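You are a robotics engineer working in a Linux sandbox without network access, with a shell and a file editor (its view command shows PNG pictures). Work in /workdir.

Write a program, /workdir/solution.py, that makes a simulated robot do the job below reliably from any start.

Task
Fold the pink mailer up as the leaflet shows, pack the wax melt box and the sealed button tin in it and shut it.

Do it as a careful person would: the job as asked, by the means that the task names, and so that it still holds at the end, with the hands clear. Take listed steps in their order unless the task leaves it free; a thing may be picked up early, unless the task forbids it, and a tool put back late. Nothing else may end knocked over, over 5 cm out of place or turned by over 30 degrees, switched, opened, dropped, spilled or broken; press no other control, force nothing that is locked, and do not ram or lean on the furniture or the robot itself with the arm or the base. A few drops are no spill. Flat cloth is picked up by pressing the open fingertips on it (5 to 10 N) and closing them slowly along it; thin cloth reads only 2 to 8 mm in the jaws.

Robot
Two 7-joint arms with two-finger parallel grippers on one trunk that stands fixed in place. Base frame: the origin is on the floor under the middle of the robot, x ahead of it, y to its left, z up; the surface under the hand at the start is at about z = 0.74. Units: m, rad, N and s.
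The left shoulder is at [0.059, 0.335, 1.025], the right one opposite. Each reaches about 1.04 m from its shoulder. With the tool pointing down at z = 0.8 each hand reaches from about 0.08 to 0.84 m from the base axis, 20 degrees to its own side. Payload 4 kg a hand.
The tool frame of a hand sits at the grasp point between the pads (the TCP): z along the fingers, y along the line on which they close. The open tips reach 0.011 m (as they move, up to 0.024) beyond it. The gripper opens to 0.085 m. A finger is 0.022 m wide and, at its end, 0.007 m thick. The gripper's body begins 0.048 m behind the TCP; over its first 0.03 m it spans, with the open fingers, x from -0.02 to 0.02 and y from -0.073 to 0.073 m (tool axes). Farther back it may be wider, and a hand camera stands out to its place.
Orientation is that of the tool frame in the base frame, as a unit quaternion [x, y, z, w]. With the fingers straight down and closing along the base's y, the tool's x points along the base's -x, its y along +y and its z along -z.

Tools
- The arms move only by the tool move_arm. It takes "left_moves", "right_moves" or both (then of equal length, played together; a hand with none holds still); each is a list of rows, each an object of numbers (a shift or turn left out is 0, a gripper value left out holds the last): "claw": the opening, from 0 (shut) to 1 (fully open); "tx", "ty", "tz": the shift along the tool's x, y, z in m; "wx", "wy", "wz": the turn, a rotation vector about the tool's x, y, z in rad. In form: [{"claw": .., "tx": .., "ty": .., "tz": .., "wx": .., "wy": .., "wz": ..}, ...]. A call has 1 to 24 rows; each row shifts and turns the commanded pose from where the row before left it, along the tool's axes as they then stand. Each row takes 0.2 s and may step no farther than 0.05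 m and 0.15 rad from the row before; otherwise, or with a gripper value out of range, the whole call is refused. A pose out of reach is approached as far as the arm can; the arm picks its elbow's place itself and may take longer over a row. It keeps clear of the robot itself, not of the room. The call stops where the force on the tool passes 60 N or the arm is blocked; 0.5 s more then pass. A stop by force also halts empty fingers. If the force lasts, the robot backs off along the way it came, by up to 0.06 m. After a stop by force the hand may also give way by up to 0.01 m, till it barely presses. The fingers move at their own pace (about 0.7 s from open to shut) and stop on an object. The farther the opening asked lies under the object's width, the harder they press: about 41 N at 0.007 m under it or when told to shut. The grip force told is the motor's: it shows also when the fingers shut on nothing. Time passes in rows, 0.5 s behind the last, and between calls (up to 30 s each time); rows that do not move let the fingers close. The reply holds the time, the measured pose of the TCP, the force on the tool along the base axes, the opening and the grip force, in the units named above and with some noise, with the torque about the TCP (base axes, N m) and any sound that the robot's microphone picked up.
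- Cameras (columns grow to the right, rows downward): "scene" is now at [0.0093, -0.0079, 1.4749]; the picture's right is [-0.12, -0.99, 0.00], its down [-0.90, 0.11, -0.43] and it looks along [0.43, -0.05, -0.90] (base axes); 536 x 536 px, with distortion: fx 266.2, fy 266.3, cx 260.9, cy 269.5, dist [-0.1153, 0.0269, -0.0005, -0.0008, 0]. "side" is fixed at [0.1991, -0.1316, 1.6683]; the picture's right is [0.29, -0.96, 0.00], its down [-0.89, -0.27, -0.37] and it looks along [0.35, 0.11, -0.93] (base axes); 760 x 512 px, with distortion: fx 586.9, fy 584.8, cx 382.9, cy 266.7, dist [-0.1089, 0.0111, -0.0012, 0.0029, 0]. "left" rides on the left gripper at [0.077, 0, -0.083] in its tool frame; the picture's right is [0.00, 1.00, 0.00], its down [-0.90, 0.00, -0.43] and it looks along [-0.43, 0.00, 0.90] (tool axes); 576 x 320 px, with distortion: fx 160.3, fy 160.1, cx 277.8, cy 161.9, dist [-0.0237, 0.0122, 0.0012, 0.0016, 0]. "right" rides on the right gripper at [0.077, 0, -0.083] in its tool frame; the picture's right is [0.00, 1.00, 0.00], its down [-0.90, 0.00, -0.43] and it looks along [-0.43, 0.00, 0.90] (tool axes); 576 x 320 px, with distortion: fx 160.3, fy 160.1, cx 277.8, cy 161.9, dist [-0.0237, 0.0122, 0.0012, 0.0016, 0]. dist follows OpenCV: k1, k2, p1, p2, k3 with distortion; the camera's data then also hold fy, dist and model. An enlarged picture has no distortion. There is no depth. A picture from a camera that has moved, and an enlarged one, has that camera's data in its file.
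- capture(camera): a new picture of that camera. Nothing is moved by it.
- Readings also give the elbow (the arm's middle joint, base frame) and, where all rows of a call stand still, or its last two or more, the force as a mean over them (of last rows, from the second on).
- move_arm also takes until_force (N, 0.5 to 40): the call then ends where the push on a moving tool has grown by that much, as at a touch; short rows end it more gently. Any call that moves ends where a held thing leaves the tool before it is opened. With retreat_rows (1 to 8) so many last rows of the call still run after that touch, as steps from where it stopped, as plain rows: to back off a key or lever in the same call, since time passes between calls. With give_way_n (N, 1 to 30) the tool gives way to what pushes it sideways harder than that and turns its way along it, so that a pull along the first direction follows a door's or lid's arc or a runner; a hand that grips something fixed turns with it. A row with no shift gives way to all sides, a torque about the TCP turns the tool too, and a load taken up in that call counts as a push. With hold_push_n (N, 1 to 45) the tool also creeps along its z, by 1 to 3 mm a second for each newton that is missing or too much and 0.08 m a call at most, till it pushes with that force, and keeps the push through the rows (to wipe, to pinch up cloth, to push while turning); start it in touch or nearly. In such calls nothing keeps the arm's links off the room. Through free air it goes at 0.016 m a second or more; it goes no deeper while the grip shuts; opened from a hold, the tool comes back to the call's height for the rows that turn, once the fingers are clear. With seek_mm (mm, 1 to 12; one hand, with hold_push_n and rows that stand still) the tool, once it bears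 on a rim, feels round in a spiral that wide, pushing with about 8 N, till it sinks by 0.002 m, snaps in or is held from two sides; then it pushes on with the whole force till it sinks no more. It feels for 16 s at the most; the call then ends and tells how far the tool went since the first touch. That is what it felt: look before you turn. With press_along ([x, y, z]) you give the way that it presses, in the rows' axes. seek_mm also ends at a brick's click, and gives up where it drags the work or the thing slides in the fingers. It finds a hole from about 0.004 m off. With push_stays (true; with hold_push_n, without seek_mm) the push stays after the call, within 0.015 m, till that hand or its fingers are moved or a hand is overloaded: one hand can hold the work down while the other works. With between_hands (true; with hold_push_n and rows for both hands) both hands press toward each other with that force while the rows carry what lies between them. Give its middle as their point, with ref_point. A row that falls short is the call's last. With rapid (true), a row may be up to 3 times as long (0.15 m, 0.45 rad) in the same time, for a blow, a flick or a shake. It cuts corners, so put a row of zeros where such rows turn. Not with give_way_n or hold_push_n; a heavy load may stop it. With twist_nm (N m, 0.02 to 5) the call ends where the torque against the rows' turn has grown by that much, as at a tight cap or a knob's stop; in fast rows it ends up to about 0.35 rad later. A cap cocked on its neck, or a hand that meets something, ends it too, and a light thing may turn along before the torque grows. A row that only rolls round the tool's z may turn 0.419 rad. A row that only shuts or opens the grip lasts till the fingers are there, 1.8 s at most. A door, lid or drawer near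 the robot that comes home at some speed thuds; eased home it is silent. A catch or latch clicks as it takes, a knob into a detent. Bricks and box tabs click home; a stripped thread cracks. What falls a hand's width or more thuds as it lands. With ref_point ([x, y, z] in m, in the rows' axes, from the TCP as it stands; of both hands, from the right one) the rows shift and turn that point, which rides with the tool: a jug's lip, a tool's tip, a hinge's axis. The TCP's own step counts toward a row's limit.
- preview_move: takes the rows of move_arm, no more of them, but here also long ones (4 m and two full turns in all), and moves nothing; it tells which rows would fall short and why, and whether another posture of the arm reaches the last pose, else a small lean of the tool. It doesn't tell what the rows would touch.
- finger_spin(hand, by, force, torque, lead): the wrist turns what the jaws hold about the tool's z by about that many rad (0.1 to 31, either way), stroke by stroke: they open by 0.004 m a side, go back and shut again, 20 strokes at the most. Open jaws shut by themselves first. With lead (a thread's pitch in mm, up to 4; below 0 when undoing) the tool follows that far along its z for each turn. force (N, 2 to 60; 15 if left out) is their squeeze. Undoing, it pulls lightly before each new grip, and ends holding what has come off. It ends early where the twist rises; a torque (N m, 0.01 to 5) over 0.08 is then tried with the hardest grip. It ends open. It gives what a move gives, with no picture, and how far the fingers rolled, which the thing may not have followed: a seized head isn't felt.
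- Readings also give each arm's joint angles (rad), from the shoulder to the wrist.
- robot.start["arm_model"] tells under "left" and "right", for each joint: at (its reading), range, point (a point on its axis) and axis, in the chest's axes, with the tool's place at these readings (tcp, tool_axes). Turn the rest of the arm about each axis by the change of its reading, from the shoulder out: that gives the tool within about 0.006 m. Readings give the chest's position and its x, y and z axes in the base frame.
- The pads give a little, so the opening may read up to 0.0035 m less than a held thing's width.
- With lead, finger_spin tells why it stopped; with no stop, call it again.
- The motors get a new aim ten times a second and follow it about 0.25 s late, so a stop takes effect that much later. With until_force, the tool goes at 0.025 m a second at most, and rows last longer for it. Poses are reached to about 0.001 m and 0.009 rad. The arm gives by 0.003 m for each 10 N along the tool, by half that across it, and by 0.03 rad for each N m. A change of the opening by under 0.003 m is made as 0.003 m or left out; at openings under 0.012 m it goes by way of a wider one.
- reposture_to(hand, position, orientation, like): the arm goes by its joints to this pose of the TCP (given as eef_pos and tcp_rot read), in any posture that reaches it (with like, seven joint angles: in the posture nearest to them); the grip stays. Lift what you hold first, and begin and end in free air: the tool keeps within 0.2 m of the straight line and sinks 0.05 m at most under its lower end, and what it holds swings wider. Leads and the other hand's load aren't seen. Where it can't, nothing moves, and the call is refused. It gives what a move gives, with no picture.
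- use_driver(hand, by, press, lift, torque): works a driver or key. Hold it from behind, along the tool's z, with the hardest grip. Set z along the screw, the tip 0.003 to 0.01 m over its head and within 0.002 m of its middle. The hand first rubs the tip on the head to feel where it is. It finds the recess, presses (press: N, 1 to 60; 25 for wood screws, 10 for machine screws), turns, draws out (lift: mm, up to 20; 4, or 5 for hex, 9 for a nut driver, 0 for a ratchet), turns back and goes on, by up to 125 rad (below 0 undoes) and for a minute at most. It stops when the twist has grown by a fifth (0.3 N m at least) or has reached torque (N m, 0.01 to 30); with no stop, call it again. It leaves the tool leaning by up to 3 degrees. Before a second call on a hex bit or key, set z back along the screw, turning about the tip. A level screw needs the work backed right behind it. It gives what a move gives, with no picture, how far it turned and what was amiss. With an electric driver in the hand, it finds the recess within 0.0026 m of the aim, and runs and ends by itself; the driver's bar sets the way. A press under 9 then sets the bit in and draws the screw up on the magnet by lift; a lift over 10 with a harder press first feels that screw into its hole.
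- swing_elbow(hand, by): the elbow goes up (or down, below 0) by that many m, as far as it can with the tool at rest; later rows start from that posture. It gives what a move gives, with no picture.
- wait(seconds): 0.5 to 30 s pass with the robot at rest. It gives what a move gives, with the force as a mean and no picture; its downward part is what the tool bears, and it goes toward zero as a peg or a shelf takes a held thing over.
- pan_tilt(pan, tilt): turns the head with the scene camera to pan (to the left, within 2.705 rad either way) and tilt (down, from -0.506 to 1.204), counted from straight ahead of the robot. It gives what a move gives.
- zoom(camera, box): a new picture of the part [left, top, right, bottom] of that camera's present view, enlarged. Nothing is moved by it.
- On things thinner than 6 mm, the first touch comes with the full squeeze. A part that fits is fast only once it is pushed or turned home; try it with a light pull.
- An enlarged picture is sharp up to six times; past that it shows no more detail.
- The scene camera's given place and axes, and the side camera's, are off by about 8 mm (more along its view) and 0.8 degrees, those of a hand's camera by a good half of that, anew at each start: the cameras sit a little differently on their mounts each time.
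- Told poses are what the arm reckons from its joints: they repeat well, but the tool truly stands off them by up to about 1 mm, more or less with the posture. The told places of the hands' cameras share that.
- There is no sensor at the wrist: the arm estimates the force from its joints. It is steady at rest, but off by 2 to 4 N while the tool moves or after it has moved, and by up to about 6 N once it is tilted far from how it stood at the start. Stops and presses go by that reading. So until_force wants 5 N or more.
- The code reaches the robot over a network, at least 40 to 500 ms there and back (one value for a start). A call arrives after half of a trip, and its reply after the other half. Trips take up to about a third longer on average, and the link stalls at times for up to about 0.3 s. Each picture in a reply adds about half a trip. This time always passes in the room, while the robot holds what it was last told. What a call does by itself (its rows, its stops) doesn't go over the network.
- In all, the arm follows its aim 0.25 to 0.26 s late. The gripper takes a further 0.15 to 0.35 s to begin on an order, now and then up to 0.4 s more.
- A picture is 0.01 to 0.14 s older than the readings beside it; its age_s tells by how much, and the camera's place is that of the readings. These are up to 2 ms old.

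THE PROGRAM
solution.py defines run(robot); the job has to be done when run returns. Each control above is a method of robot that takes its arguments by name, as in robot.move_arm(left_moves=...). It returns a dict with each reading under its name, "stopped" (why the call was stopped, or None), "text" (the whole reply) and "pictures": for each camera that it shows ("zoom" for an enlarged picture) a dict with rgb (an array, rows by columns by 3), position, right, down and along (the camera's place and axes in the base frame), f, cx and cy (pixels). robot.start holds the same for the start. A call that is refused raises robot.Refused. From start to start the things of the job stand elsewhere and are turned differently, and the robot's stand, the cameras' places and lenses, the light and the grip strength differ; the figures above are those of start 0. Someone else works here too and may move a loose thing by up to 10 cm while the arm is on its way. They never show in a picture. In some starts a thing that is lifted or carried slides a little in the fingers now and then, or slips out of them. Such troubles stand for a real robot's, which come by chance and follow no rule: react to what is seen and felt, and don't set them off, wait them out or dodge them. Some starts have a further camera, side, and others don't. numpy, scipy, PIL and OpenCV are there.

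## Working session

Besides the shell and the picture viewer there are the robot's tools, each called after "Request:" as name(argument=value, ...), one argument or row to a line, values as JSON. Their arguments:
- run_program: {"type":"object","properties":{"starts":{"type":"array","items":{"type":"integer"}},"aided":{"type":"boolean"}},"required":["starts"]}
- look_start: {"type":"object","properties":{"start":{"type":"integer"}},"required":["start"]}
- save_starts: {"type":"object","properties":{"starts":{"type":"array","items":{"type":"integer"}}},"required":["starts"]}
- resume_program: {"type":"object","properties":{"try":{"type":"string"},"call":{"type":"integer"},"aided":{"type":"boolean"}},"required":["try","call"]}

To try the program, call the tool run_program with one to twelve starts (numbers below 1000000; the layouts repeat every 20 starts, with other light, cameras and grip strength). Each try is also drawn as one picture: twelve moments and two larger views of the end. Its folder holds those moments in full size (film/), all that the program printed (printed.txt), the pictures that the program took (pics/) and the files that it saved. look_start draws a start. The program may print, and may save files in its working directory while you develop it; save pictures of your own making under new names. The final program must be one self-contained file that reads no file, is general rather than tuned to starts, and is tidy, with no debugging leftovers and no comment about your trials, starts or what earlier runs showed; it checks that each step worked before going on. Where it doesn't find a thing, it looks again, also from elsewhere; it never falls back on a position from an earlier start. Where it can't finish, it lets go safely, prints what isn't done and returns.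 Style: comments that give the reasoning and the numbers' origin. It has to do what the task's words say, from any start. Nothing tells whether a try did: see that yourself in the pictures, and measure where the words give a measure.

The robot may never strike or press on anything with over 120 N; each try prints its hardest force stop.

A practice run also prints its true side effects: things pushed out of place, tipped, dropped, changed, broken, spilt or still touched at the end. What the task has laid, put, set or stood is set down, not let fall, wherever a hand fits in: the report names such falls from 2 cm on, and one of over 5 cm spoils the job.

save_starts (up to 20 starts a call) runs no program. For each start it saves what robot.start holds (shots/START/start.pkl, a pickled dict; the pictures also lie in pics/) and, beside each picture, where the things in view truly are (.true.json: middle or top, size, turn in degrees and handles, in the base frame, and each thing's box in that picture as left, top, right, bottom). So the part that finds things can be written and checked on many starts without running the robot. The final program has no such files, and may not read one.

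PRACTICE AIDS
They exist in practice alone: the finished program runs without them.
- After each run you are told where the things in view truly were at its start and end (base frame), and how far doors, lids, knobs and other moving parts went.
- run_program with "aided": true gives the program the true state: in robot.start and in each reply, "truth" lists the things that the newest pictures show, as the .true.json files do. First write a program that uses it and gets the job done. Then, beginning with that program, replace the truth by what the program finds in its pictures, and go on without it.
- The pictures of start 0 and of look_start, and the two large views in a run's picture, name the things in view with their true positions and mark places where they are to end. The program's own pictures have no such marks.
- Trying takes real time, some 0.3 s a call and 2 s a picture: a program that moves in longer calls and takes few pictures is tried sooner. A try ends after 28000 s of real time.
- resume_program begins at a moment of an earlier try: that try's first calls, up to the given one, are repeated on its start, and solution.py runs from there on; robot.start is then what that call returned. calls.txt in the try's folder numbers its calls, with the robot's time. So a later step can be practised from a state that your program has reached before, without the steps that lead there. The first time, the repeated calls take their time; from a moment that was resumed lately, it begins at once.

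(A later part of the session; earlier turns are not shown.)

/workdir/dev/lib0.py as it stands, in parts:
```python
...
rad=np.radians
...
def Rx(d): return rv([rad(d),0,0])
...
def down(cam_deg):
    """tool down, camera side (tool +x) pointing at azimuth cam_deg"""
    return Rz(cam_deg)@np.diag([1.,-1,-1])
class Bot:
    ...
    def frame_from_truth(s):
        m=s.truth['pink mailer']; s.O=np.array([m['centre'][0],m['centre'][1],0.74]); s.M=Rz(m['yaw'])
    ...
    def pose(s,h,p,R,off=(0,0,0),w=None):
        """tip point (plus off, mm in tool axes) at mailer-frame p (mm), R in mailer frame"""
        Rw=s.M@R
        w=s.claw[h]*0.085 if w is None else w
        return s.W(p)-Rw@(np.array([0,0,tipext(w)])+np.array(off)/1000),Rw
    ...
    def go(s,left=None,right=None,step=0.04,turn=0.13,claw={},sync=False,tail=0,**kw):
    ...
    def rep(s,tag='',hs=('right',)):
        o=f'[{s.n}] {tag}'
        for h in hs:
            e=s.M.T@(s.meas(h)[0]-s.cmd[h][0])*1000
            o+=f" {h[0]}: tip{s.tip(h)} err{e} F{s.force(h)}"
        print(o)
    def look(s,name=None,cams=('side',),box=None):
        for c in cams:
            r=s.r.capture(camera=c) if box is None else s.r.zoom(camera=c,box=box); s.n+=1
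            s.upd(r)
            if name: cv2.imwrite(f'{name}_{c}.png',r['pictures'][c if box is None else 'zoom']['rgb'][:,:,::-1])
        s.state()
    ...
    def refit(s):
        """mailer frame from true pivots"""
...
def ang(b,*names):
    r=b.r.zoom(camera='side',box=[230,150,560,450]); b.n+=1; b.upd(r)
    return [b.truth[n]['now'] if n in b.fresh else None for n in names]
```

```bash
cd /workdir; ls; ls dev runs; cat dev/lib0.py; cat dev/e1.py; cat dev/cam.py
```

```text
dev
pics
runs
shots
solution.py
start0
dev:
cam.py
e1.py
geo.py
lib0.py
m_scene.png
rect.png
rect.py
summ.py
top.py
v.png

runs:
002_start0
003_start0
004_start0
005_start0
006_start0
007_start0
008_start0
009_start0
010_start0
011_start0
012_start0
013_start0
014_start0
015_start0
import numpy as np, cv2, pickle, time
from scipy.spatial.transform import Rotation as Rot
np.set_printoptions(precision=1,suppress=True,linewidth=200)
rad=np.radians
def unit(v):
    v=np.asarray(v,float); return v/np.linalg.norm(v)
def rv(v): return Rot.from_rotvec(v).as_matrix()
def Rx(d): return rv([rad(d),0,0])
def Ry(d): return rv([0,rad(d),0])
def Rz(d): return rv([0,0,rad(d)])
def tipext(w):
    return 0.011+np.sqrt(0.0575**2-(w/2-0.0056)**2)-0.044
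def down(cam_deg):
    """tool down, camera side (tool +x) pointing at azimuth cam_deg"""
    return Rz(cam_deg)@np.diag([1.,-1,-1])
class Bot:
    def __init__(s,robot):
        s.r=robot; s.last=robot.start; s.n=0
        s.cmd={h:s.meas(h) for h in ('left','right')}
        s.claw={h:float(np.clip(s.last[h+'_opening']/0.085,0,1)) for h in ('left','right')}
        s.truth={}; s.upd(robot.start)
        s.O=np.zeros(3); s.M=np.eye(3)
    def upd(s,r):
        s.fresh=[]
        for t in r.get('truth') or []:
            s.truth[t['name'].replace('pink mailer ','')]=t; s.fresh.append(t['name'].replace('pink mailer ',''))
    def meas(s,h):
        return np.array(s.last[h+'_eef_pos'],float),Rot.from_quat(s.last[h+'_tcp_rot']).as_matrix()
    def frame_from_truth(s):
        m=s.truth['pink mailer']; s.O=np.array([m['centre'][0],m['centre'][1],0.74]); s.M=Rz(m['yaw'])
    def W(s,p): return s.O+s.M@(np.asarray(p,float)/1000)
    def L(s,p): return s.M.T@(np.asarray(p,float)-s.O)*1000
    def pose(s,h,p,R,off=(0,0,0),w=None):
        """tip point (plus off, mm in tool axes) at mailer-frame p (mm), R in mailer frame"""
        Rw=s.M@R
        w=s.claw[h]*0.085 if w is None else w
        return s.W(p)-Rw@(np.array([0,0,tipext(w)])+np.array(off)/1000),Rw
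    def tip(s,h,off=(0,0,0)):
        p,R=s.meas(h); return s.L(p+R@(np.array([0,0,tipext(s.last[h+'_opening'])])+np.array(off)/1000))
    def force(s,h): return s.M.T@np.array(s.last[h+'_ft_force'])
    def go(s,left=None,right=None,step=0.04,turn=0.13,claw={},sync=False,tail=0,**kw):
        paths={h:(p if isinstance(p,list) else [p]) for h,p in (('left',left),('right',right)) if p is not None}
        rows={h:[] for h in paths}
        cur={h:(s.meas(h) if sync else s.cmd[h]) for h in paths}
        for i in range(max(len(p) for p in paths.values())):
            tg={h:p[min(i,len(p)-1)] for h,p in paths.items()}
            n=1
            for h in paths:
                n=max(n,int(np.ceil(np.linalg.norm(tg[h][0]-cur[h][0])/step)),int(np.ceil(Rot.from_matrix(cur[h][1].T@tg[h][1]).magnitude()/turn)))
            for h in paths:
                p,R=cur[h]; w=Rot.from_matrix(R.T@tg[h][1]).as_rotvec()/n; d=(tg[h][0]-p)/n
                for k in range(n):
                    t=R.T@d; R=R@rv(w)
                    rows[h].append(dict(tx=t[0],ty=t[1],tz=t[2],wx=w[0],wy=w[1],wz=w[2]))
                cur[h]=tg[h]
        for h in paths:
            rows[h]+=[dict(tx=0.) for _ in range(tail)]
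            rows[h]=[{k:float(v) for k,v in r.items()} for r in rows[h]]
            if h in claw: rows[h][0]['claw']=claw[h]; s.claw[h]=claw[h]
        N=len(next(iter(rows.values())))
        for i in range(0,N,24):
            r=s.r.move_arm(**{h+'_moves':rows[h][i:i+24] for h in rows},**kw); s.n+=1
            s.last=r; s.upd(r)
            if r['stopped']:
                (print('  STOP',r['stopped'][:110]) if 'as much as was asked' not in r['stopped'] else None); break
        for h in paths:
            s.cmd[h]=s.meas(h) if (r['stopped'] or 'hold_push_n' in kw) else cur[h]
        extra=[l for l in r['text'].split('\n') if not l.startswith(('time_s','left_','right_','left joints allow','right joints allow','chest','head','stopped in'))]
        if extra: print('  >>',' | '.join(extra)[:400])
        return r
    def rep(s,tag='',hs=('right',)):
        o=f'[{s.n}] {tag}'
        for h in hs:
            e=s.M.T@(s.meas(h)[0]-s.cmd[h][0])*1000
            o+=f" {h[0]}: tip{s.tip(h)} err{e} F{s.force(h)}"
        print(o)
    def look(s,name=None,cams=('side',),box=None):
        for c in cams:
            r=s.r.capture(camera=c) if box is None else s.r.zoom(camera=c,box=box); s.n+=1
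            s.upd(r)
            if name: cv2.imwrite(f'{name}_{c}.png',r['pictures'][c if box is None else 'zoom']['rgb'][:,:,::-1])
        s.state()
    def state(s):
        m=s.truth['pink mailer']
        print('   mailer',s.L(m['centre']),m['yaw'],m.get('tilt'),{k:s.truth[k]['now'] for k in sorted(s.fresh) if abs(s.truth[k].get('now',0))>0.5})
    def grip(s,**k):
        return s.go(**{h:s.cmd[h] for h in k},claw=k)
    def hold(s,h,n):
        R=s.cmd[h][1]
        return s.go(**{h:s.cmd[h]},hold_push_n=n,push_stays=True,tail=3,press_along=[float(v) for v in R.T@np.array([0,0,-1.])])
    def refit(s):
        """mailer frame from true pivots"""
        A=[];B=[]
        ang={k:v.get('now',0) for k,v in s.truth.items()}
        T=panel_poses(ang)
        for k in s.fresh:
            if k in PAN:
                par=PAN[k][0]
                chain=[]; q=par
                while q!='base': chain.append(q); q=PAN[q][0]
                if all(c in s.fresh for c in chain):
                    R,t=T[par]; A.append((R@np.array([*PAN[k][1],0])+t)[:2]); B.append(np.array(s.truth[k]['pivot'][:2])*1000)
        m=s.truth['pink mailer']
        A.append([0,0]);B.append(np.array(m['centre'][:2])*1000)
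        A=np.array(A,float);B=np.array(B)
        a=A-A.mean(0);c=B-B.mean(0)
        y0=rad(m['yaw'])
        w=170.**2*0.5*0.3
        th=np.arctan2((a[:,0]*c[:,1]-a[:,1]*c[:,0]).sum()+w*np.sin(y0)*0.1,(a*c).sum()+w*np.cos(y0)*0.1)
        M=Rz(np.degrees(th)); O=np.array([*(B.mean(0)-M[:2,:2]@A.mean(0))/1000,0.74])
        print('   refit shift',s.L(O),'dyaw %.1f'%np.degrees(Rot.from_matrix(s.M.T@M).as_rotvec()[2]))
        s.O=O;s.M=M
PAN={'front wall':('base',(0,-52.6),(-1,0)),'back wall':('base',(0,52.6),(1,0)),'lid':('back wall',(0,117.6),(1,0)),'tuck flap':('lid',(0,218.9),(1,0))}
for _n,_s in (('left',-1),('right',1)):
    PAN[_n+' front ear']=('front wall',(_s*89.9,-85.8),(0,-_s)); PAN[_n+' back ear']=('back wall',(_s*89.9,85.8),(0,-_s))
    PAN[_n+' outer wall']=('base',(_s*93.3,0),(0,-_s)); PAN[_n+' wall top']=(_n+' outer wall',(_s*158.3,0),(0,-_s)); PAN[_n+' inner wall']=(_n+' wall top',(_s*165,0),(0,-_s))
    PAN[_n+' lid wing']=('lid',(_s*82,166.8),(0,-_s))
def panel_poses(ang):
    T={'base':(np.eye(3),np.array([0,0,1.3]))}
    for k,(par,piv,ax) in PAN.items():
        R0,t0=T[par]; R=rv(np.array([*ax,0.])*rad(ang.get(k,0))); p=np.array([*piv,0.])
        T[k]=(R0@R,R0@(p-R@p)+t0)
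    return T
def unhold(b,h,up=35):
    p,R=b.meas(h); b.cmd[h]=(p,R)
    for _ in range(3):
        r=b.go(**{h:(p+[0,0,up/1000],R)},step=0.012)
        b.cmd[h]=b.meas(h)
        if b.cmd[h][0][2]>p[2]+0.012: break
def ang(b,*names):
    r=b.r.zoom(camera='side',box=[230,150,560,450]); b.n+=1; b.upd(r)
    return [b.truth[n]['now'] if n in b.fresh else None for n in names]
def run(robot):
    b=Bot(robot); b.look(); b.frame_from_truth(); b.refit()
    RL=Ry(-15)@Rx(-10)@down(90); X=45
    unhold(b,'left')
    RR=Rx(30)@down(-90)
    b.go(left=[b.pose('left',[-50,40,45],RL),b.pose('left',[-50,40,9],RL)],right=b.pose('right',[X,-150,40],RR),claw={'left':0.5})
    b.hold('left',20); b.rep('hold',('left',))
    b.look(); b.refit()
    b.go(right=[b.pose('right',[X,-135,7],RR),b.pose('right',[X,-122,7],RR)],step=0.01); b.rep('under')
    def at(a,side=1):
        r=54 if side>0 else 52; t=1.5*side
        c=np.array([X,-52.6-r*np.cos(rad(a))-t*np.sin(rad(a)),1.5+r*np.sin(rad(a))-t*np.cos(rad(a))])
        if a<60: return b.pose('right',[X,-52.6-65*np.cos(rad(a))-t*np.sin(rad(a)),1.5+65*np.sin(rad(a))-t*np.cos(rad(a))],RR,off=(-11,0,-11))
        return b.pose('right',c,RR,off=(-11,0,0))
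    a0=15
    for a,back,w in ((130,50,0),(150,50,0),(168,50,0),(168,50,20)):
        b.go(right=[at(x) for x in list(np.arange(a0,a,10))+[a]],step=0.012,tail=3); b.rep(a)
        if w: b.r.wait(seconds=w)
        m=ang(b,'front wall')
        b.go(right=[at(x) for x in np.arange(a,back-1,-10)],step=0.02)
        print('  ',m,'->',ang(b,'front wall'),end=' '); a0=back
        b.r.wait(seconds=5); print(ang(b,'front wall'))
import numpy as np, cv2
def project(p,P):
    d=P-np.array(p['position']); z=d@np.array(p['along']); z=np.maximum(z,1e-3)
    x=d@np.array(p['right'])/z; y=d@np.array(p['down'])/z
    k=p.get('dist')
    if k is not None:
        r2=np.minimum(x*x+y*y,4); g=1+k[0]*r2+k[1]*r2*r2
        x,y=x*g+2*k[2]*x*y+k[3]*(r2+2*x*x),y*g+k[2]*(r2+2*y*y)+2*k[3]*x*y
    return np.stack([x*p['f']+p['cx'],y*p.get('fy',p['f'])+p['cy']],-1)
```

View /workdir/start0/pics/000_scene.png

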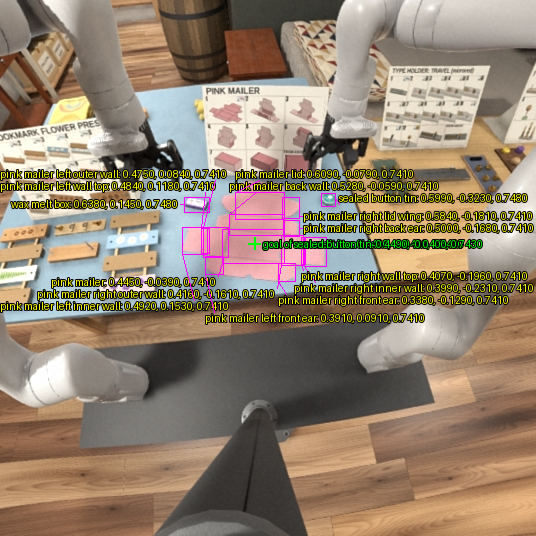

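View /workdir/dev/rect.png

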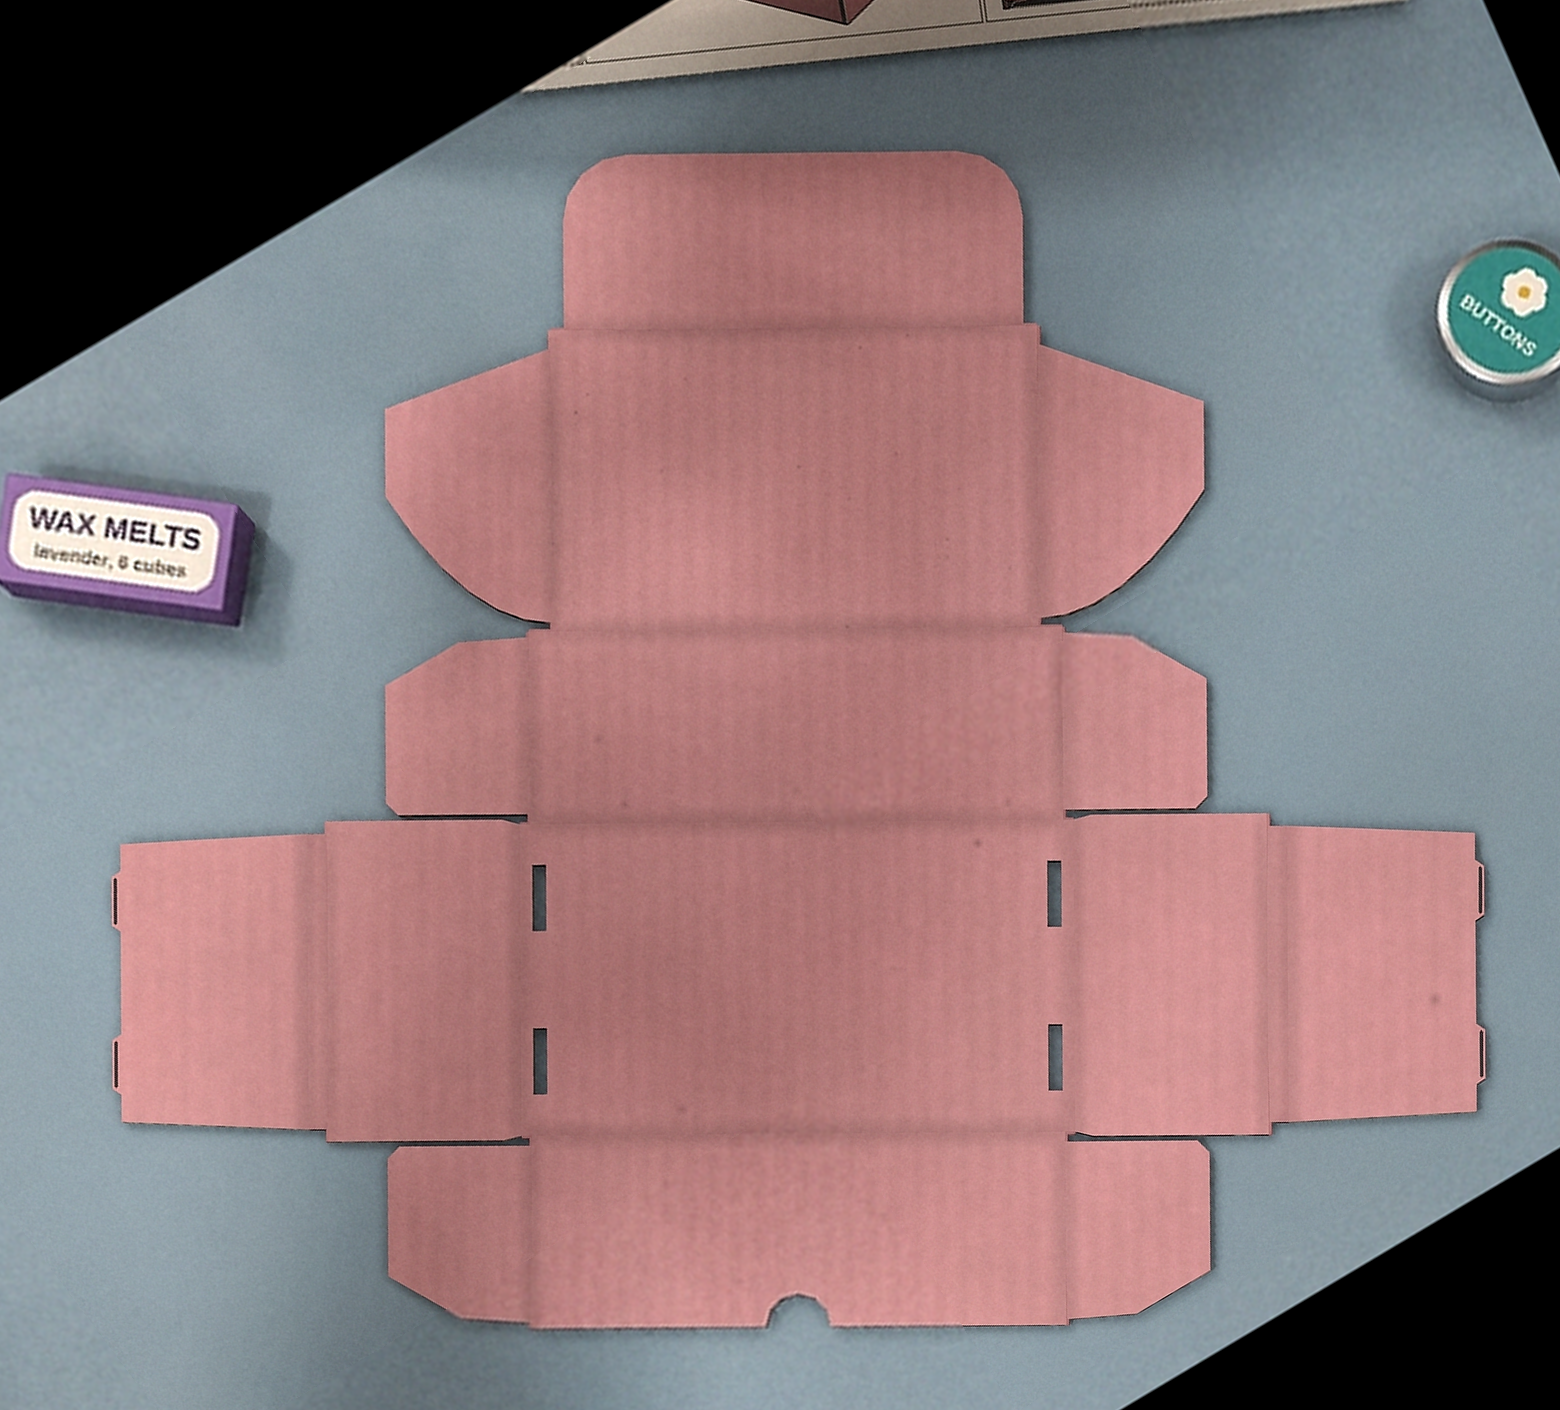

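```bash
cd /workdir; ls runs/002_start0 runs/002_start0/pics | head -50; python3 -c "
import pickle
z=pickle.load(open('runs/002_start0/zooms.pkl','rb'))
print(type(z), len(z))
for k in (z.keys() if isinstance(z,dict) else range(len(z))):
    v=z[k]; print(k, type(v), list(v.keys()) if isinstance(v,dict) else '')
"; cat runs/015_start0/calls.txt | head -30
```

```text
runs/002_start0:
blank.png
blankL.png
blankR.png
blankT.png
calls.txt
film
film.png
leaf.png
leaf1.png
leaf2.png
leaf3.png
leaf4.png
pics
printed.txt
solution.py
st.pkl
zooms.pkl

runs/002_start0/pics:
000_left.json
000_left.png
000_right.json
000_right.png
000_scene.json
000_scene.png
000_side.json
000_side.png
002_zoom.json
002_zoom.png
003_zoom.json
003_zoom.png
004_zoom.json
004_zoom.png
005_zoom.json
005_zoom.png
006_zoom.json
006_zoom.png
007_zoom.json
007_zoom.png
009_zoom.json
009_zoom.png
010_zoom.json
010_zoom.png
011_zoom.json
011_zoom.png
<class 'dict'> 9
leaf <class 'dict'> ['position', 'right', 'down', 'along', 'f', 'cx', 'cy', 'age_s', 'rgb']
leaf1 <class 'dict'> ['position', 'right', 'down', 'along', 'f', 'cx', 'cy', 'age_s', 'rgb']
leaf2 <class 'dict'> ['position', 'right', 'down', 'along', 'f', 'cx', 'cy', 'age_s', 'rgb']
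leaf3 <class 'dict'> ['position', 'right', 'down', 'along', 'f', 'cx', 'cy', 'age_s', 'rgb']
leaf4 <class 'dict'> ['position', 'right', 'down', 'along', 'f', 'cx', 'cy', 'age_s', 'rgb']
blank <class 'dict'> ['position', 'right', 'down', 'along', 'f', 'cx', 'cy', 'age_s', 'rgb']
blankL <class 'dict'> ['position', 'right', 'down', 'along', 'f', 'cx', 'cy', 'age_s', 'rgb']
blankR <class 'dict'> ['position', 'right', 'down', 'along', 'f', 'cx', 'cy', 'age_s', 'rgb']
blankT <class 'dict'> ['position', 'right', 'down', 'along', 'f', 'cx', 'cy', 'age_s', 'rgb']
1 2.6 s move_arm
2 6.5 s move_arm
3 8.1 s move_arm
4 10.2 s move_arm
5 12.2 s move_arm
6 12.5 s capture
7 14.7 s move_arm
8 15.0 s capture
9 17.2 s move_arm
10 17.5 s capture
11 19.7 s move_arm
12 20.0 s capture
13 21.9 s move_arm
14 22.2 s capture
15 22.7 s capture
16 24.5 s move_arm
17 25.9 s move_arm
18 29.5 s move_arm
19 31.2 s move_arm
20 31.5 s capture
21 33.6 s move_arm
22 37.6 s move_arm
23 38.0 s zoom
24 40.8 s move_arm
25 41.1 s zoom
26 47.1 s wait
27 47.4 s zoom
28 51.3 s move_arm
29 51.7 s zoom
30 55.0 s move_arm
```

View /workdir/runs/002_start0/leaf.png

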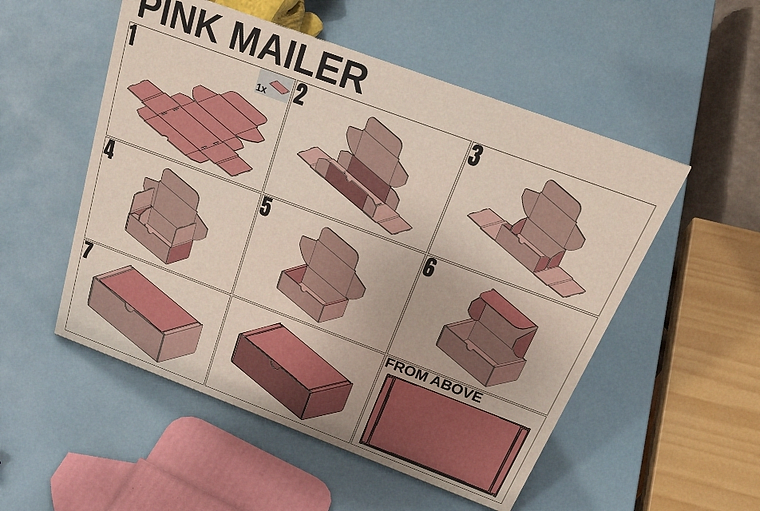

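```bash
cd /workdir; cat > dev/e1.py <<'E'
def run(robot):
    b=Bot(robot); b.look(); b.frame_from_truth(); b.refit()
    RR=Rx(30)@down(-90); X=45
    b.go(right=b.pose('right',[X,-150,40],RR))
    b.go(right=[b.pose('right',[X,-135,7],RR),b.pose('right',[X,-122,7],RR)],step=0.01); b.rep('under')
    def at(a,side=1):
        r=54 if side>0 else 52; t=1.5*side
        c=np.array([X,-52.6-r*np.cos(rad(a))-t*np.sin(rad(a)),1.5+r*np.sin(rad(a))-t*np.cos(rad(a))])
        if a<60: return b.pose('right',[X,-52.6-65*np.cos(rad(a))-t*np.sin(rad(a)),1.5+65*np.sin(rad(a))-t*np.cos(rad(a))],RR,off=(-11,0,-11))
        return b.pose('right',c,RR,off=(-11,0,0))
    a0=15
    for a,back,w in ((110,50,0),(110,50,10),(110,50,30),(110,50,60),(110,50,120)):
        b.go(right=[at(x) for x in list(np.arange(a0,a,10))+[a]],step=0.012,tail=3); b.rep(a)
        t0=time.time()
        while w>0:
            b.last=b.r.wait(seconds=min(w,30)); w-=30; b.rep('w')
        print('real',time.time()-t0,b.last['time_s'])
        m=ang(b,'front wall')
        b.go(right=[at(x) for x in np.arange(a,back-1,-10)],step=0.02); b.rep('off')
        print('  ',m,'->',ang(b,'front wall')); a0=back
E
cat dev/lib0.py dev/e1.py > solution.py
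```

```text
(no output)
```

Request:
resume_program(
  try="runs/010_start0",
  call=14,
  aided=true,
)

```text
start 0: the program ran to its end; ended at 286 s after 31 calls; force stops 0; side effects: order box is still touched; order box back is still touched; picture: runs/016_start0/film.png
truly, at the start (base frame, m): pink mailer middle [0.445, -0.039, 0.741], turned -104.0 degrees; wax melt box middle [0.638, 0.145, 0.748], turned -112.0 degrees; pink mailer inside top [0.449, -0.04, 0.743], turned -104.0 degrees; sealed button tin middle [0.599, -0.323, 0.748], turned -141.0 degrees; pink mailer right back ear middle [0.5, -0.168, 0.741], turned to 0.0 degrees (shut 90.0, open 0.0); pink mailer right inner wall middle [0.399, -0.231, 0.741], turned to 0.0 degrees (shut 90.0, open 0.0); pink mailer right wall top middle [0.407, -0.196, 0.741], turned to 0.0 degrees (shut 90.0, open 0.0); pink mailer right outer wall middle [0.416, -0.161, 0.741], turned to -0.0 degrees (shut 90.0, open 0.0); pink mailer right lid wing middle [0.584, -0.181, 0.741], turned to 0.0 degrees (shut 90.0, open 0.0); pink mailer right front ear middle [0.338, -0.129, 0.741], turned to -0.0 degrees (shut 90.0, open 0.0); pink mailer back wall middle [0.528, -0.059, 0.741], turned to -0.0 degrees (shut 90.0, open 0.0); pink mailer left inner wall middle [0.492, 0.153, 0.741], turned to 0.0 degrees (shut 90.0, open 0.0); pink mailer left wall top middle [0.484, 0.118, 0.741], turned to 0.0 degrees (shut 90.0, open 0.0); pink mailer left front ear middle [0.391, 0.091, 0.741], turned to -0.0 degrees (shut 90.0, open 0.0); pink mailer lid middle [0.609, -0.079, 0.741], turned to -0.0 degrees (shut 90.0, open 0.0); pink mailer left outer wall middle [0.475, 0.084, 0.741], turned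 to -0.0 degrees (shut 90.0, open 0.0)
truly, at the end (base frame, m): pink mailer middle [0.453, -0.043, 0.741], turned -104.0 degrees; wax melt box middle [0.638, 0.145, 0.748], turned -112.0 degrees; pink mailer inside top [0.457, -0.044, 0.743], turned -104.0 degrees; sealed button tin middle [0.599, -0.323, 0.748], turned -141.0 degrees; pink mailer back wall middle [0.536, -0.063, 0.741], turned to -0.0 degrees (shut 90.0, open 0.0); pink mailer front wall middle [0.388, -0.028, 0.77], turned to 63.3 degrees (shut 90.0, open 0.0); pink mailer right front ear middle [0.362, -0.138, 0.769], turned to 0.0 degrees (shut 90.0, open 0.0); pink mailer right back ear middle [0.508, -0.173, 0.742], turned to 0.1 degrees (shut 90.0, open 0.0); pink mailer right outer wall middle [0.424, -0.166, 0.742], turned to 0.7 degrees (shut 90.0, open 0.0); pink mailer lid middle [0.617, -0.083, 0.741], turned to 0.0 degrees (shut 90.0, open 0.0); pink mailer right lid wing middle [0.592, -0.186, 0.742], turned to 0.0 degrees (shut 90.0, open 0.0); pink mailer left back ear middle [0.561, 0.047, 0.742], turned to 0.1 degrees (shut 90.0, open 0.0); pink mailer right wall top middle [0.415, -0.201, 0.742], turned to -0.0 degrees (shut 90.0, open 0.0); pink mailer left front ear middle [0.415, 0.082, 0.769], turned to 0.0 degrees (shut 90.0, open 0.0); pink mailer left outer wall middle [0.483, 0.079, 0.742], turned to 0.7 degrees (shut 90.0, open 0.0); pink mailer left lid wing middle [0.642, 0.02, 0.742], turned to 0.0 degrees (shut 90.0, open 0.0)
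truly, parts that move: pink mailer right back ear turns from 90 (shut) to 0 (open) degrees: 0 at the start, 0 to 0.1 on the way, 0.1 at the end; pink mailer right inner wall turns from 90 (shut) to 0 (open) degrees: 0 at the start, 0 to 0 on the way, -0 at the end; pink mailer right wall top turns from 90 (shut) to 0 (open) degrees: 0 at the start, 0 to 0 on the way, -0 at the end; pink mailer right outer wall turns from 90 (shut) to 0 (open) degrees: -0 at the start, -0 to 0.8 on the way, 0.7 at the end; pink mailer right lid wing turns from 90 (shut) to 0 (open) degrees: 0 at the start, 0 to 0 on the way, 0 at the end; pink mailer right front ear turns from 90 (shut) to 0 (open) degrees: -0 at the start, -0 to -0 on the way, 0 at the end; pink mailer back wall turns from 90 (shut) to 0 (open) degrees: -0 at the start, -0 to -0 on the way, -0 at the end; pink mailer left inner wall turns from 90 (shut) to 0 (open) degrees: 0 at the start, 0 to 0 on the way, 0 at the end
   mailer [452. -42. 741.] -104.0 0 {'front wall': 14.8, 'left outer wall': 0.8, 'right outer wall': 0.8}
   refit shift [-0.4 -0.3  0. ] dyaw 0.1
[3] under r: tip[  45.  -122.8    7. ] err[-0.  -0.9 -0.1] F[0.  2.4 0.9]
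[4] 110 r: tip[ 45.1 -46.9  46.9] err[-0.  -1.9 -0.3] F[-1.1 -2.2  1.6]
real 9.5367431640625e-07 32.0
[6] off r: tip[ 45.4 -99.6  35. ] err[ 0.3 -0.2 -0.4] F[-0.8  2.7  3.6]
   [107.2] -> [56.4]
[8] 110 r: tip[ 44.5 -45.8  47.4] err[-0.5 -0.8  0.1] F[-1.6  0.4  3.5]
[8] w r: tip[ 45.  -45.9  47.4] err[-0.1 -0.9  0.1] F[-2.   1.3  3.7]
real 22.00602889060974 49.1
[10] off r: tip[  45.4 -100.1   35.3] err[ 0.3 -0.6 -0.1] F[0.7 3.4 1.7]
   [108.2] -> [63.3]
[12] 110 r: tip[ 44.8 -46.3  47.7] err[-0.3 -1.3  0.4] F[-1.  -0.5  2. ]
[12] w r: tip[ 44.9 -46.4  47.8] err[-0.1 -1.4  0.5] F[-0.  -0.4  2.6]
real 65.43609428405762 86.0
[14] off r: tip[  45.7 -100.3   35. ] err[ 0.7 -0.8 -0.4] F[-0.6  4.4  2. ]
   [107.1] -> [63.3]
[16] 110 r: tip[ 44.7 -46.1  47.7] err[-0.3 -1.1  0.4] F[-1.3  0.2  1.9]
[16] w r: tip[ 44.9 -46.   47.4] err[-0.1 -1.   0.1] F[0.5 1.3 3.2]
[16] w r: tip[ 45.  -46.   47.4] err[-0.1 -1.   0.1] F[0.4 1.1 3.2]
real 135.29506397247314 153.7
[18] off r: tip[  45.4 -100.2   34.8] err[ 0.3 -0.8 -0.6] F[-0.3  3.2  1.5]
   [107.1] -> [63.3]
[20] 110 r: tip[ 45.2 -45.9  47.6] err[ 0.2 -0.9  0.3] F[-1.6 -1.4  3.5]
[20] w r: tip[ 45.5 -45.9  47.5] err[ 0.5 -1.   0.2] F[ 0.1 -1.5  3.8]
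[20] w r: tip[ 45.7 -45.9  47.5] err[ 0.6 -0.9  0.2] F[ 0.4 -1.3  4. ]
[20] w r: tip[ 45.7 -45.9  47.5] err[ 0.6 -0.9  0.2] F[ 0.3 -0.8  4. ]
[20] w r: tip[ 45.7 -45.9  47.5] err[ 0.6 -0.9  0.2] F[ 0.4 -0.9  3.9]
real 255.07831478118896 283.1
[22] off r: tip[ 45.3 -99.7  35.5] err[ 0.2 -0.2  0.1] F[0.1 4.9 0.9]
   [106.5] -> [63.3]
```

```bash
cd /workdir; cat runs/016_start0/printed.txt
```

```text
   mailer [452. -42. 741.] -104.0 0 {'front wall': 14.8, 'left outer wall': 0.8, 'right outer wall': 0.8}
   refit shift [-0.4 -0.3  0. ] dyaw 0.1
[3] under r: tip[  45.  -122.8    7. ] err[-0.  -0.9 -0.1] F[0.  2.4 0.9]
[4] 110 r: tip[ 45.1 -46.9  46.9] err[-0.  -1.9 -0.3] F[-1.1 -2.2  1.6]
real 9.5367431640625e-07 32.0
[6] off r: tip[ 45.4 -99.6  35. ] err[ 0.3 -0.2 -0.4] F[-0.8  2.7  3.6]
   [107.2] -> [56.4]
[8] 110 r: tip[ 44.5 -45.8  47.4] err[-0.5 -0.8  0.1] F[-1.6  0.4  3.5]
[8] w r: tip[ 45.  -45.9  47.4] err[-0.1 -0.9  0.1] F[-2.   1.3  3.7]
real 22.00602889060974 49.1
[10] off r: tip[  45.4 -100.1   35.3] err[ 0.3 -0.6 -0.1] F[0.7 3.4 1.7]
   [108.2] -> [63.3]
[12] 110 r: tip[ 44.8 -46.3  47.7] err[-0.3 -1.3  0.4] F[-1.  -0.5  2. ]
[12] w r: tip[ 44.9 -46.4  47.8] err[-0.1 -1.4  0.5] F[-0.  -0.4  2.6]
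real 65.43609428405762 86.0
[14] off r: tip[  45.7 -100.3   35. ] err[ 0.7 -0.8 -0.4] F[-0.6  4.4  2. ]
   [107.1] -> [63.3]
[16] 110 r: tip[ 44.7 -46.1  47.7] err[-0.3 -1.1  0.4] F[-1.3  0.2  1.9]
[16] w r: tip[ 44.9 -46.   47.4] err[-0.1 -1.   0.1] F[0.5 1.3 3.2]
[16] w r: tip[ 45.  -46.   47.4] err[-0.1 -1.   0.1] F[0.4 1.1 3.2]
real 135.29506397247314 153.7
[18] off r: tip[  45.4 -100.2   34.8] err[ 0.3 -0.8 -0.6] F[-0.3  3.2  1.5]
   [107.1] -> [63.3]
[20] 110 r: tip[ 45.2 -45.9  47.6] err[ 0.2 -0.9  0.3] F[-1.6 -1.4  3.5]
[20] w r: tip[ 45.5 -45.9  47.5] err[ 0.5 -1.   0.2] F[ 0.1 -1.5  3.8]
[20] w r: tip[ 45.7 -45.9  47.5] err[ 0.6 -0.9  0.2] F[ 0.4 -1.3  4. ]
[20] w r: tip[ 45.7 -45.9  47.5] err[ 0.6 -0.9  0.2] F[ 0.3 -0.8  4. ]
[20] w r: tip[ 45.7 -45.9  47.5] err[ 0.6 -0.9  0.2] F[ 0.4 -0.9  3.9]
real 255.07831478118896 283.1
[22] off r: tip[ 45.3 -99.7  35.5] err[ 0.2 -0.2  0.1] F[0.1 4.9 0.9]
   [106.5] -> [63.3]
```

```bash
cd /workdir; ls runs/016_start0/film runs/016_start0/pics | head -40; python3 -c "
import pickle
s=pickle.load(open('shots/0/start.pkl','rb'))
import json
print(json.dumps(s['arm_model']['right'])[:1800])
print(s['text'][-900:])
"; python3 - <<'E'
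import cv2
im=cv2.imread('/workdir/runs/016_start0/film.png'); print(im.shape)
E
```

```text
runs/016_start0/film:
00_22s.png
01_28s.png
02_35s.png
03_55s.png
04_86s.png
05_92s.png
06_123s.png
07_154s.png
08_191s.png
09_252s.png
10_283s.png
11_286s.png

runs/016_start0/pics:
019_side.json
019_side.png
020_side.json
020_side.png
025_zoom.json
025_zoom.png
028_zoom.json
028_zoom.png
032_zoom.json
032_zoom.png
034_zoom.json
034_zoom.png
039_zoom.json
039_zoom.png
041_zoom.json
041_zoom.png
048_zoom.json
048_zoom.png
050_zoom.json
050_zoom.png
060_zoom.json
060_zoom.png
062_zoom.json
062_zoom.png
{"at": [-0.403, 0.48084, -0.92223, 1.54217, 0.3913, 1.31388, 2.57628], "range": [[-3.05433, 3.05433], [-2.19911, 2.19911], [-3.05433, 3.05433], [0.03491, 2.53073], [-3.05433, 3.05433], [-2.04204, 2.04204], [-3.05433, 3.05433]], "point": [[0.06, -0.33, -0.1284], [0.0579, -0.3349, 0.0], [0.1449, -0.379, 0.1865], [0.2318, -0.4118, 0.3754], [0.3995, -0.2986, 0.3248], [0.4859, -0.2437, 0.2979], [0.4859, -0.2435, 0.1305]], "axis": [[0.0, 0.0, 1.0], [0.3922, 0.9199, 0.0], [-0.4255, 0.1814, -0.8866], [-0.413, 0.8328, 0.3686], [-0.8171, -0.5176, 0.254], [-0.5352, 0.8447, -0.0003], [-0.0003, 0.0002, 1.0]], "slides": [false, false, false, false, false, false, false], "tcp": [0.4859, -0.2436, -0.0116], "tool_axes": [[-1.0, 0.0005, -0.0003], [0.0005, 1.0, -0.0002], [0.0003, -0.0002, -1.0]]}
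time_s: 0.0
left_eef_pos: [0.4284, 0.1677, 1.0694]
left_tcp_rot: [0.0, 1.0, -0.001, 0.0]
left_ft_force: [0.0, 0.0, 0.0]
left_torque: [0.0, 0.0, 0.0]
left_opening: 0.0852
left_finger_force: 0.0
left_joint angles: [-0.23, 0.339, -0.899, 1.506, 0.265, 1.424, 2.463]
left_elbow: [0.1899, 0.3691, 1.4229]
right_eef_pos: [0.4858, -0.2435, 1.0131]
right_tcp_rot: [0.0, 1.0, 0.0, 0.0]
right_ft_force: [0.0, 0.0, 0.0]
right_torque: [0.0, 0.0, 0.0]
right_opening: 0.0852
right_finger_force: 0.1
right_joint angles: [-0.403, 0.482, -0.922, 1.543, 0.391, 1.314, 2.576]
right_elbow: [0.2318, -0.4121, 1.4001]
chest position: [-0.0, 0.0001, 1.0249]
chest axes: [[1.0, 0.0, 0.0], [0.0, 1.0, 0.0], [0.0, 0.0, 1.0]]
head pan, tilt: [-0.12, 1.126]
(1000, 1280, 3)
```

View /workdir/runs/016_start0/film.png

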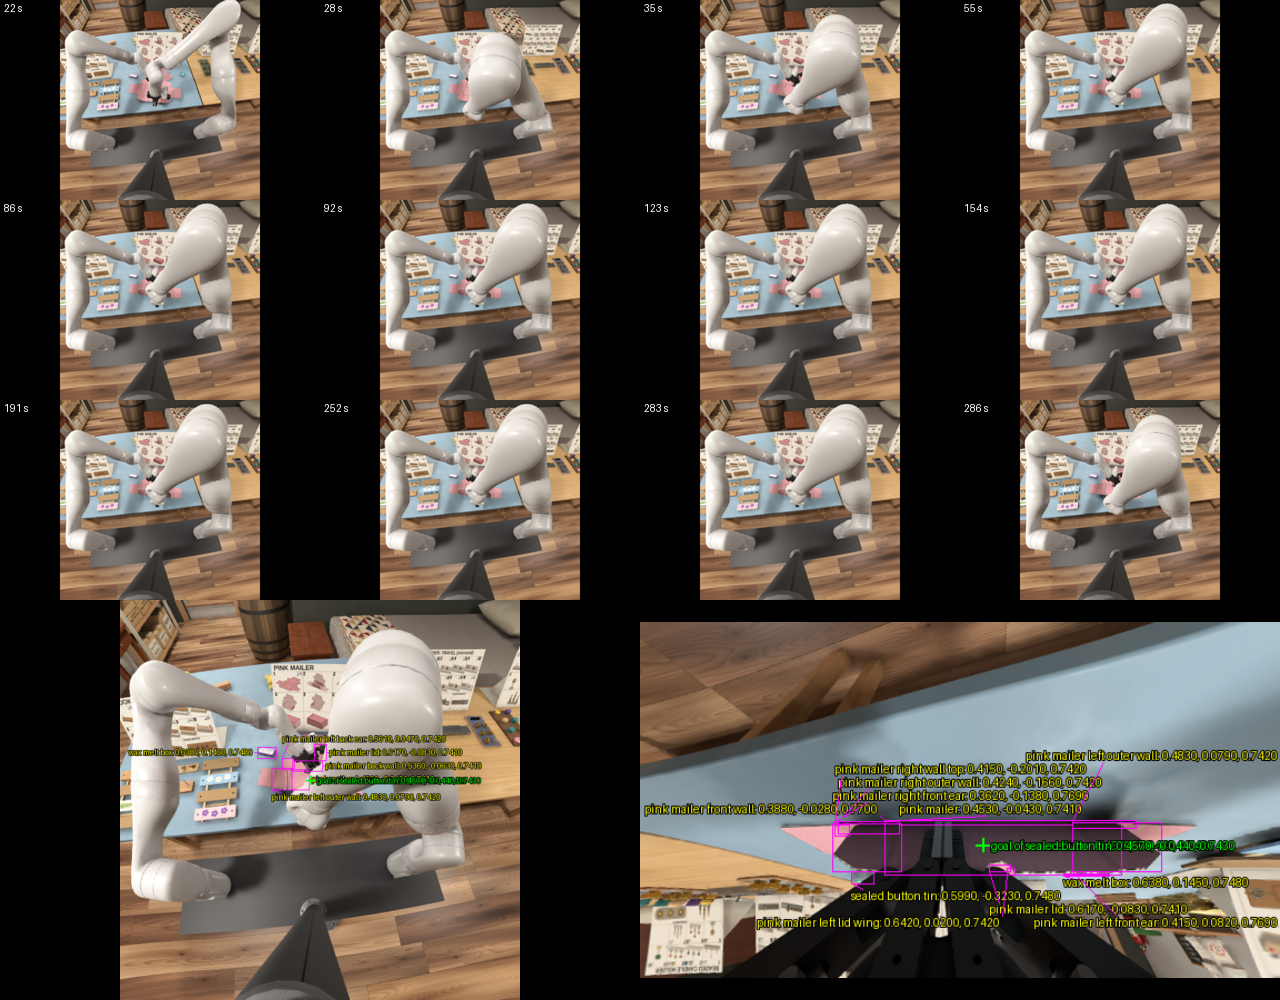

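```bash
cd /workdir; python3 - <<'E'
import cv2,numpy as np
a=cv2.imread('shots/0/pics/000_side.png'); b=cv2.imread('runs/016_start0/pics/025_zoom.png')
import glob
c=cv2.imread('shots/0/pics/000_scene.png')[60:230,60:380]; c=cv2.resize(c,None,fx=3,fy=3,interpolation=cv2.INTER_CUBIC)
H=512
c=cv2.resize(c,(int(c.shape[1]*H/c.shape[0]),H)); 
im=np.hstack([a,c]); g=(255*(im/255.)**0.6).astype(np.uint8)
cv2.imwrite('dev/v.png',g)
E
```

```text
(no output)
```

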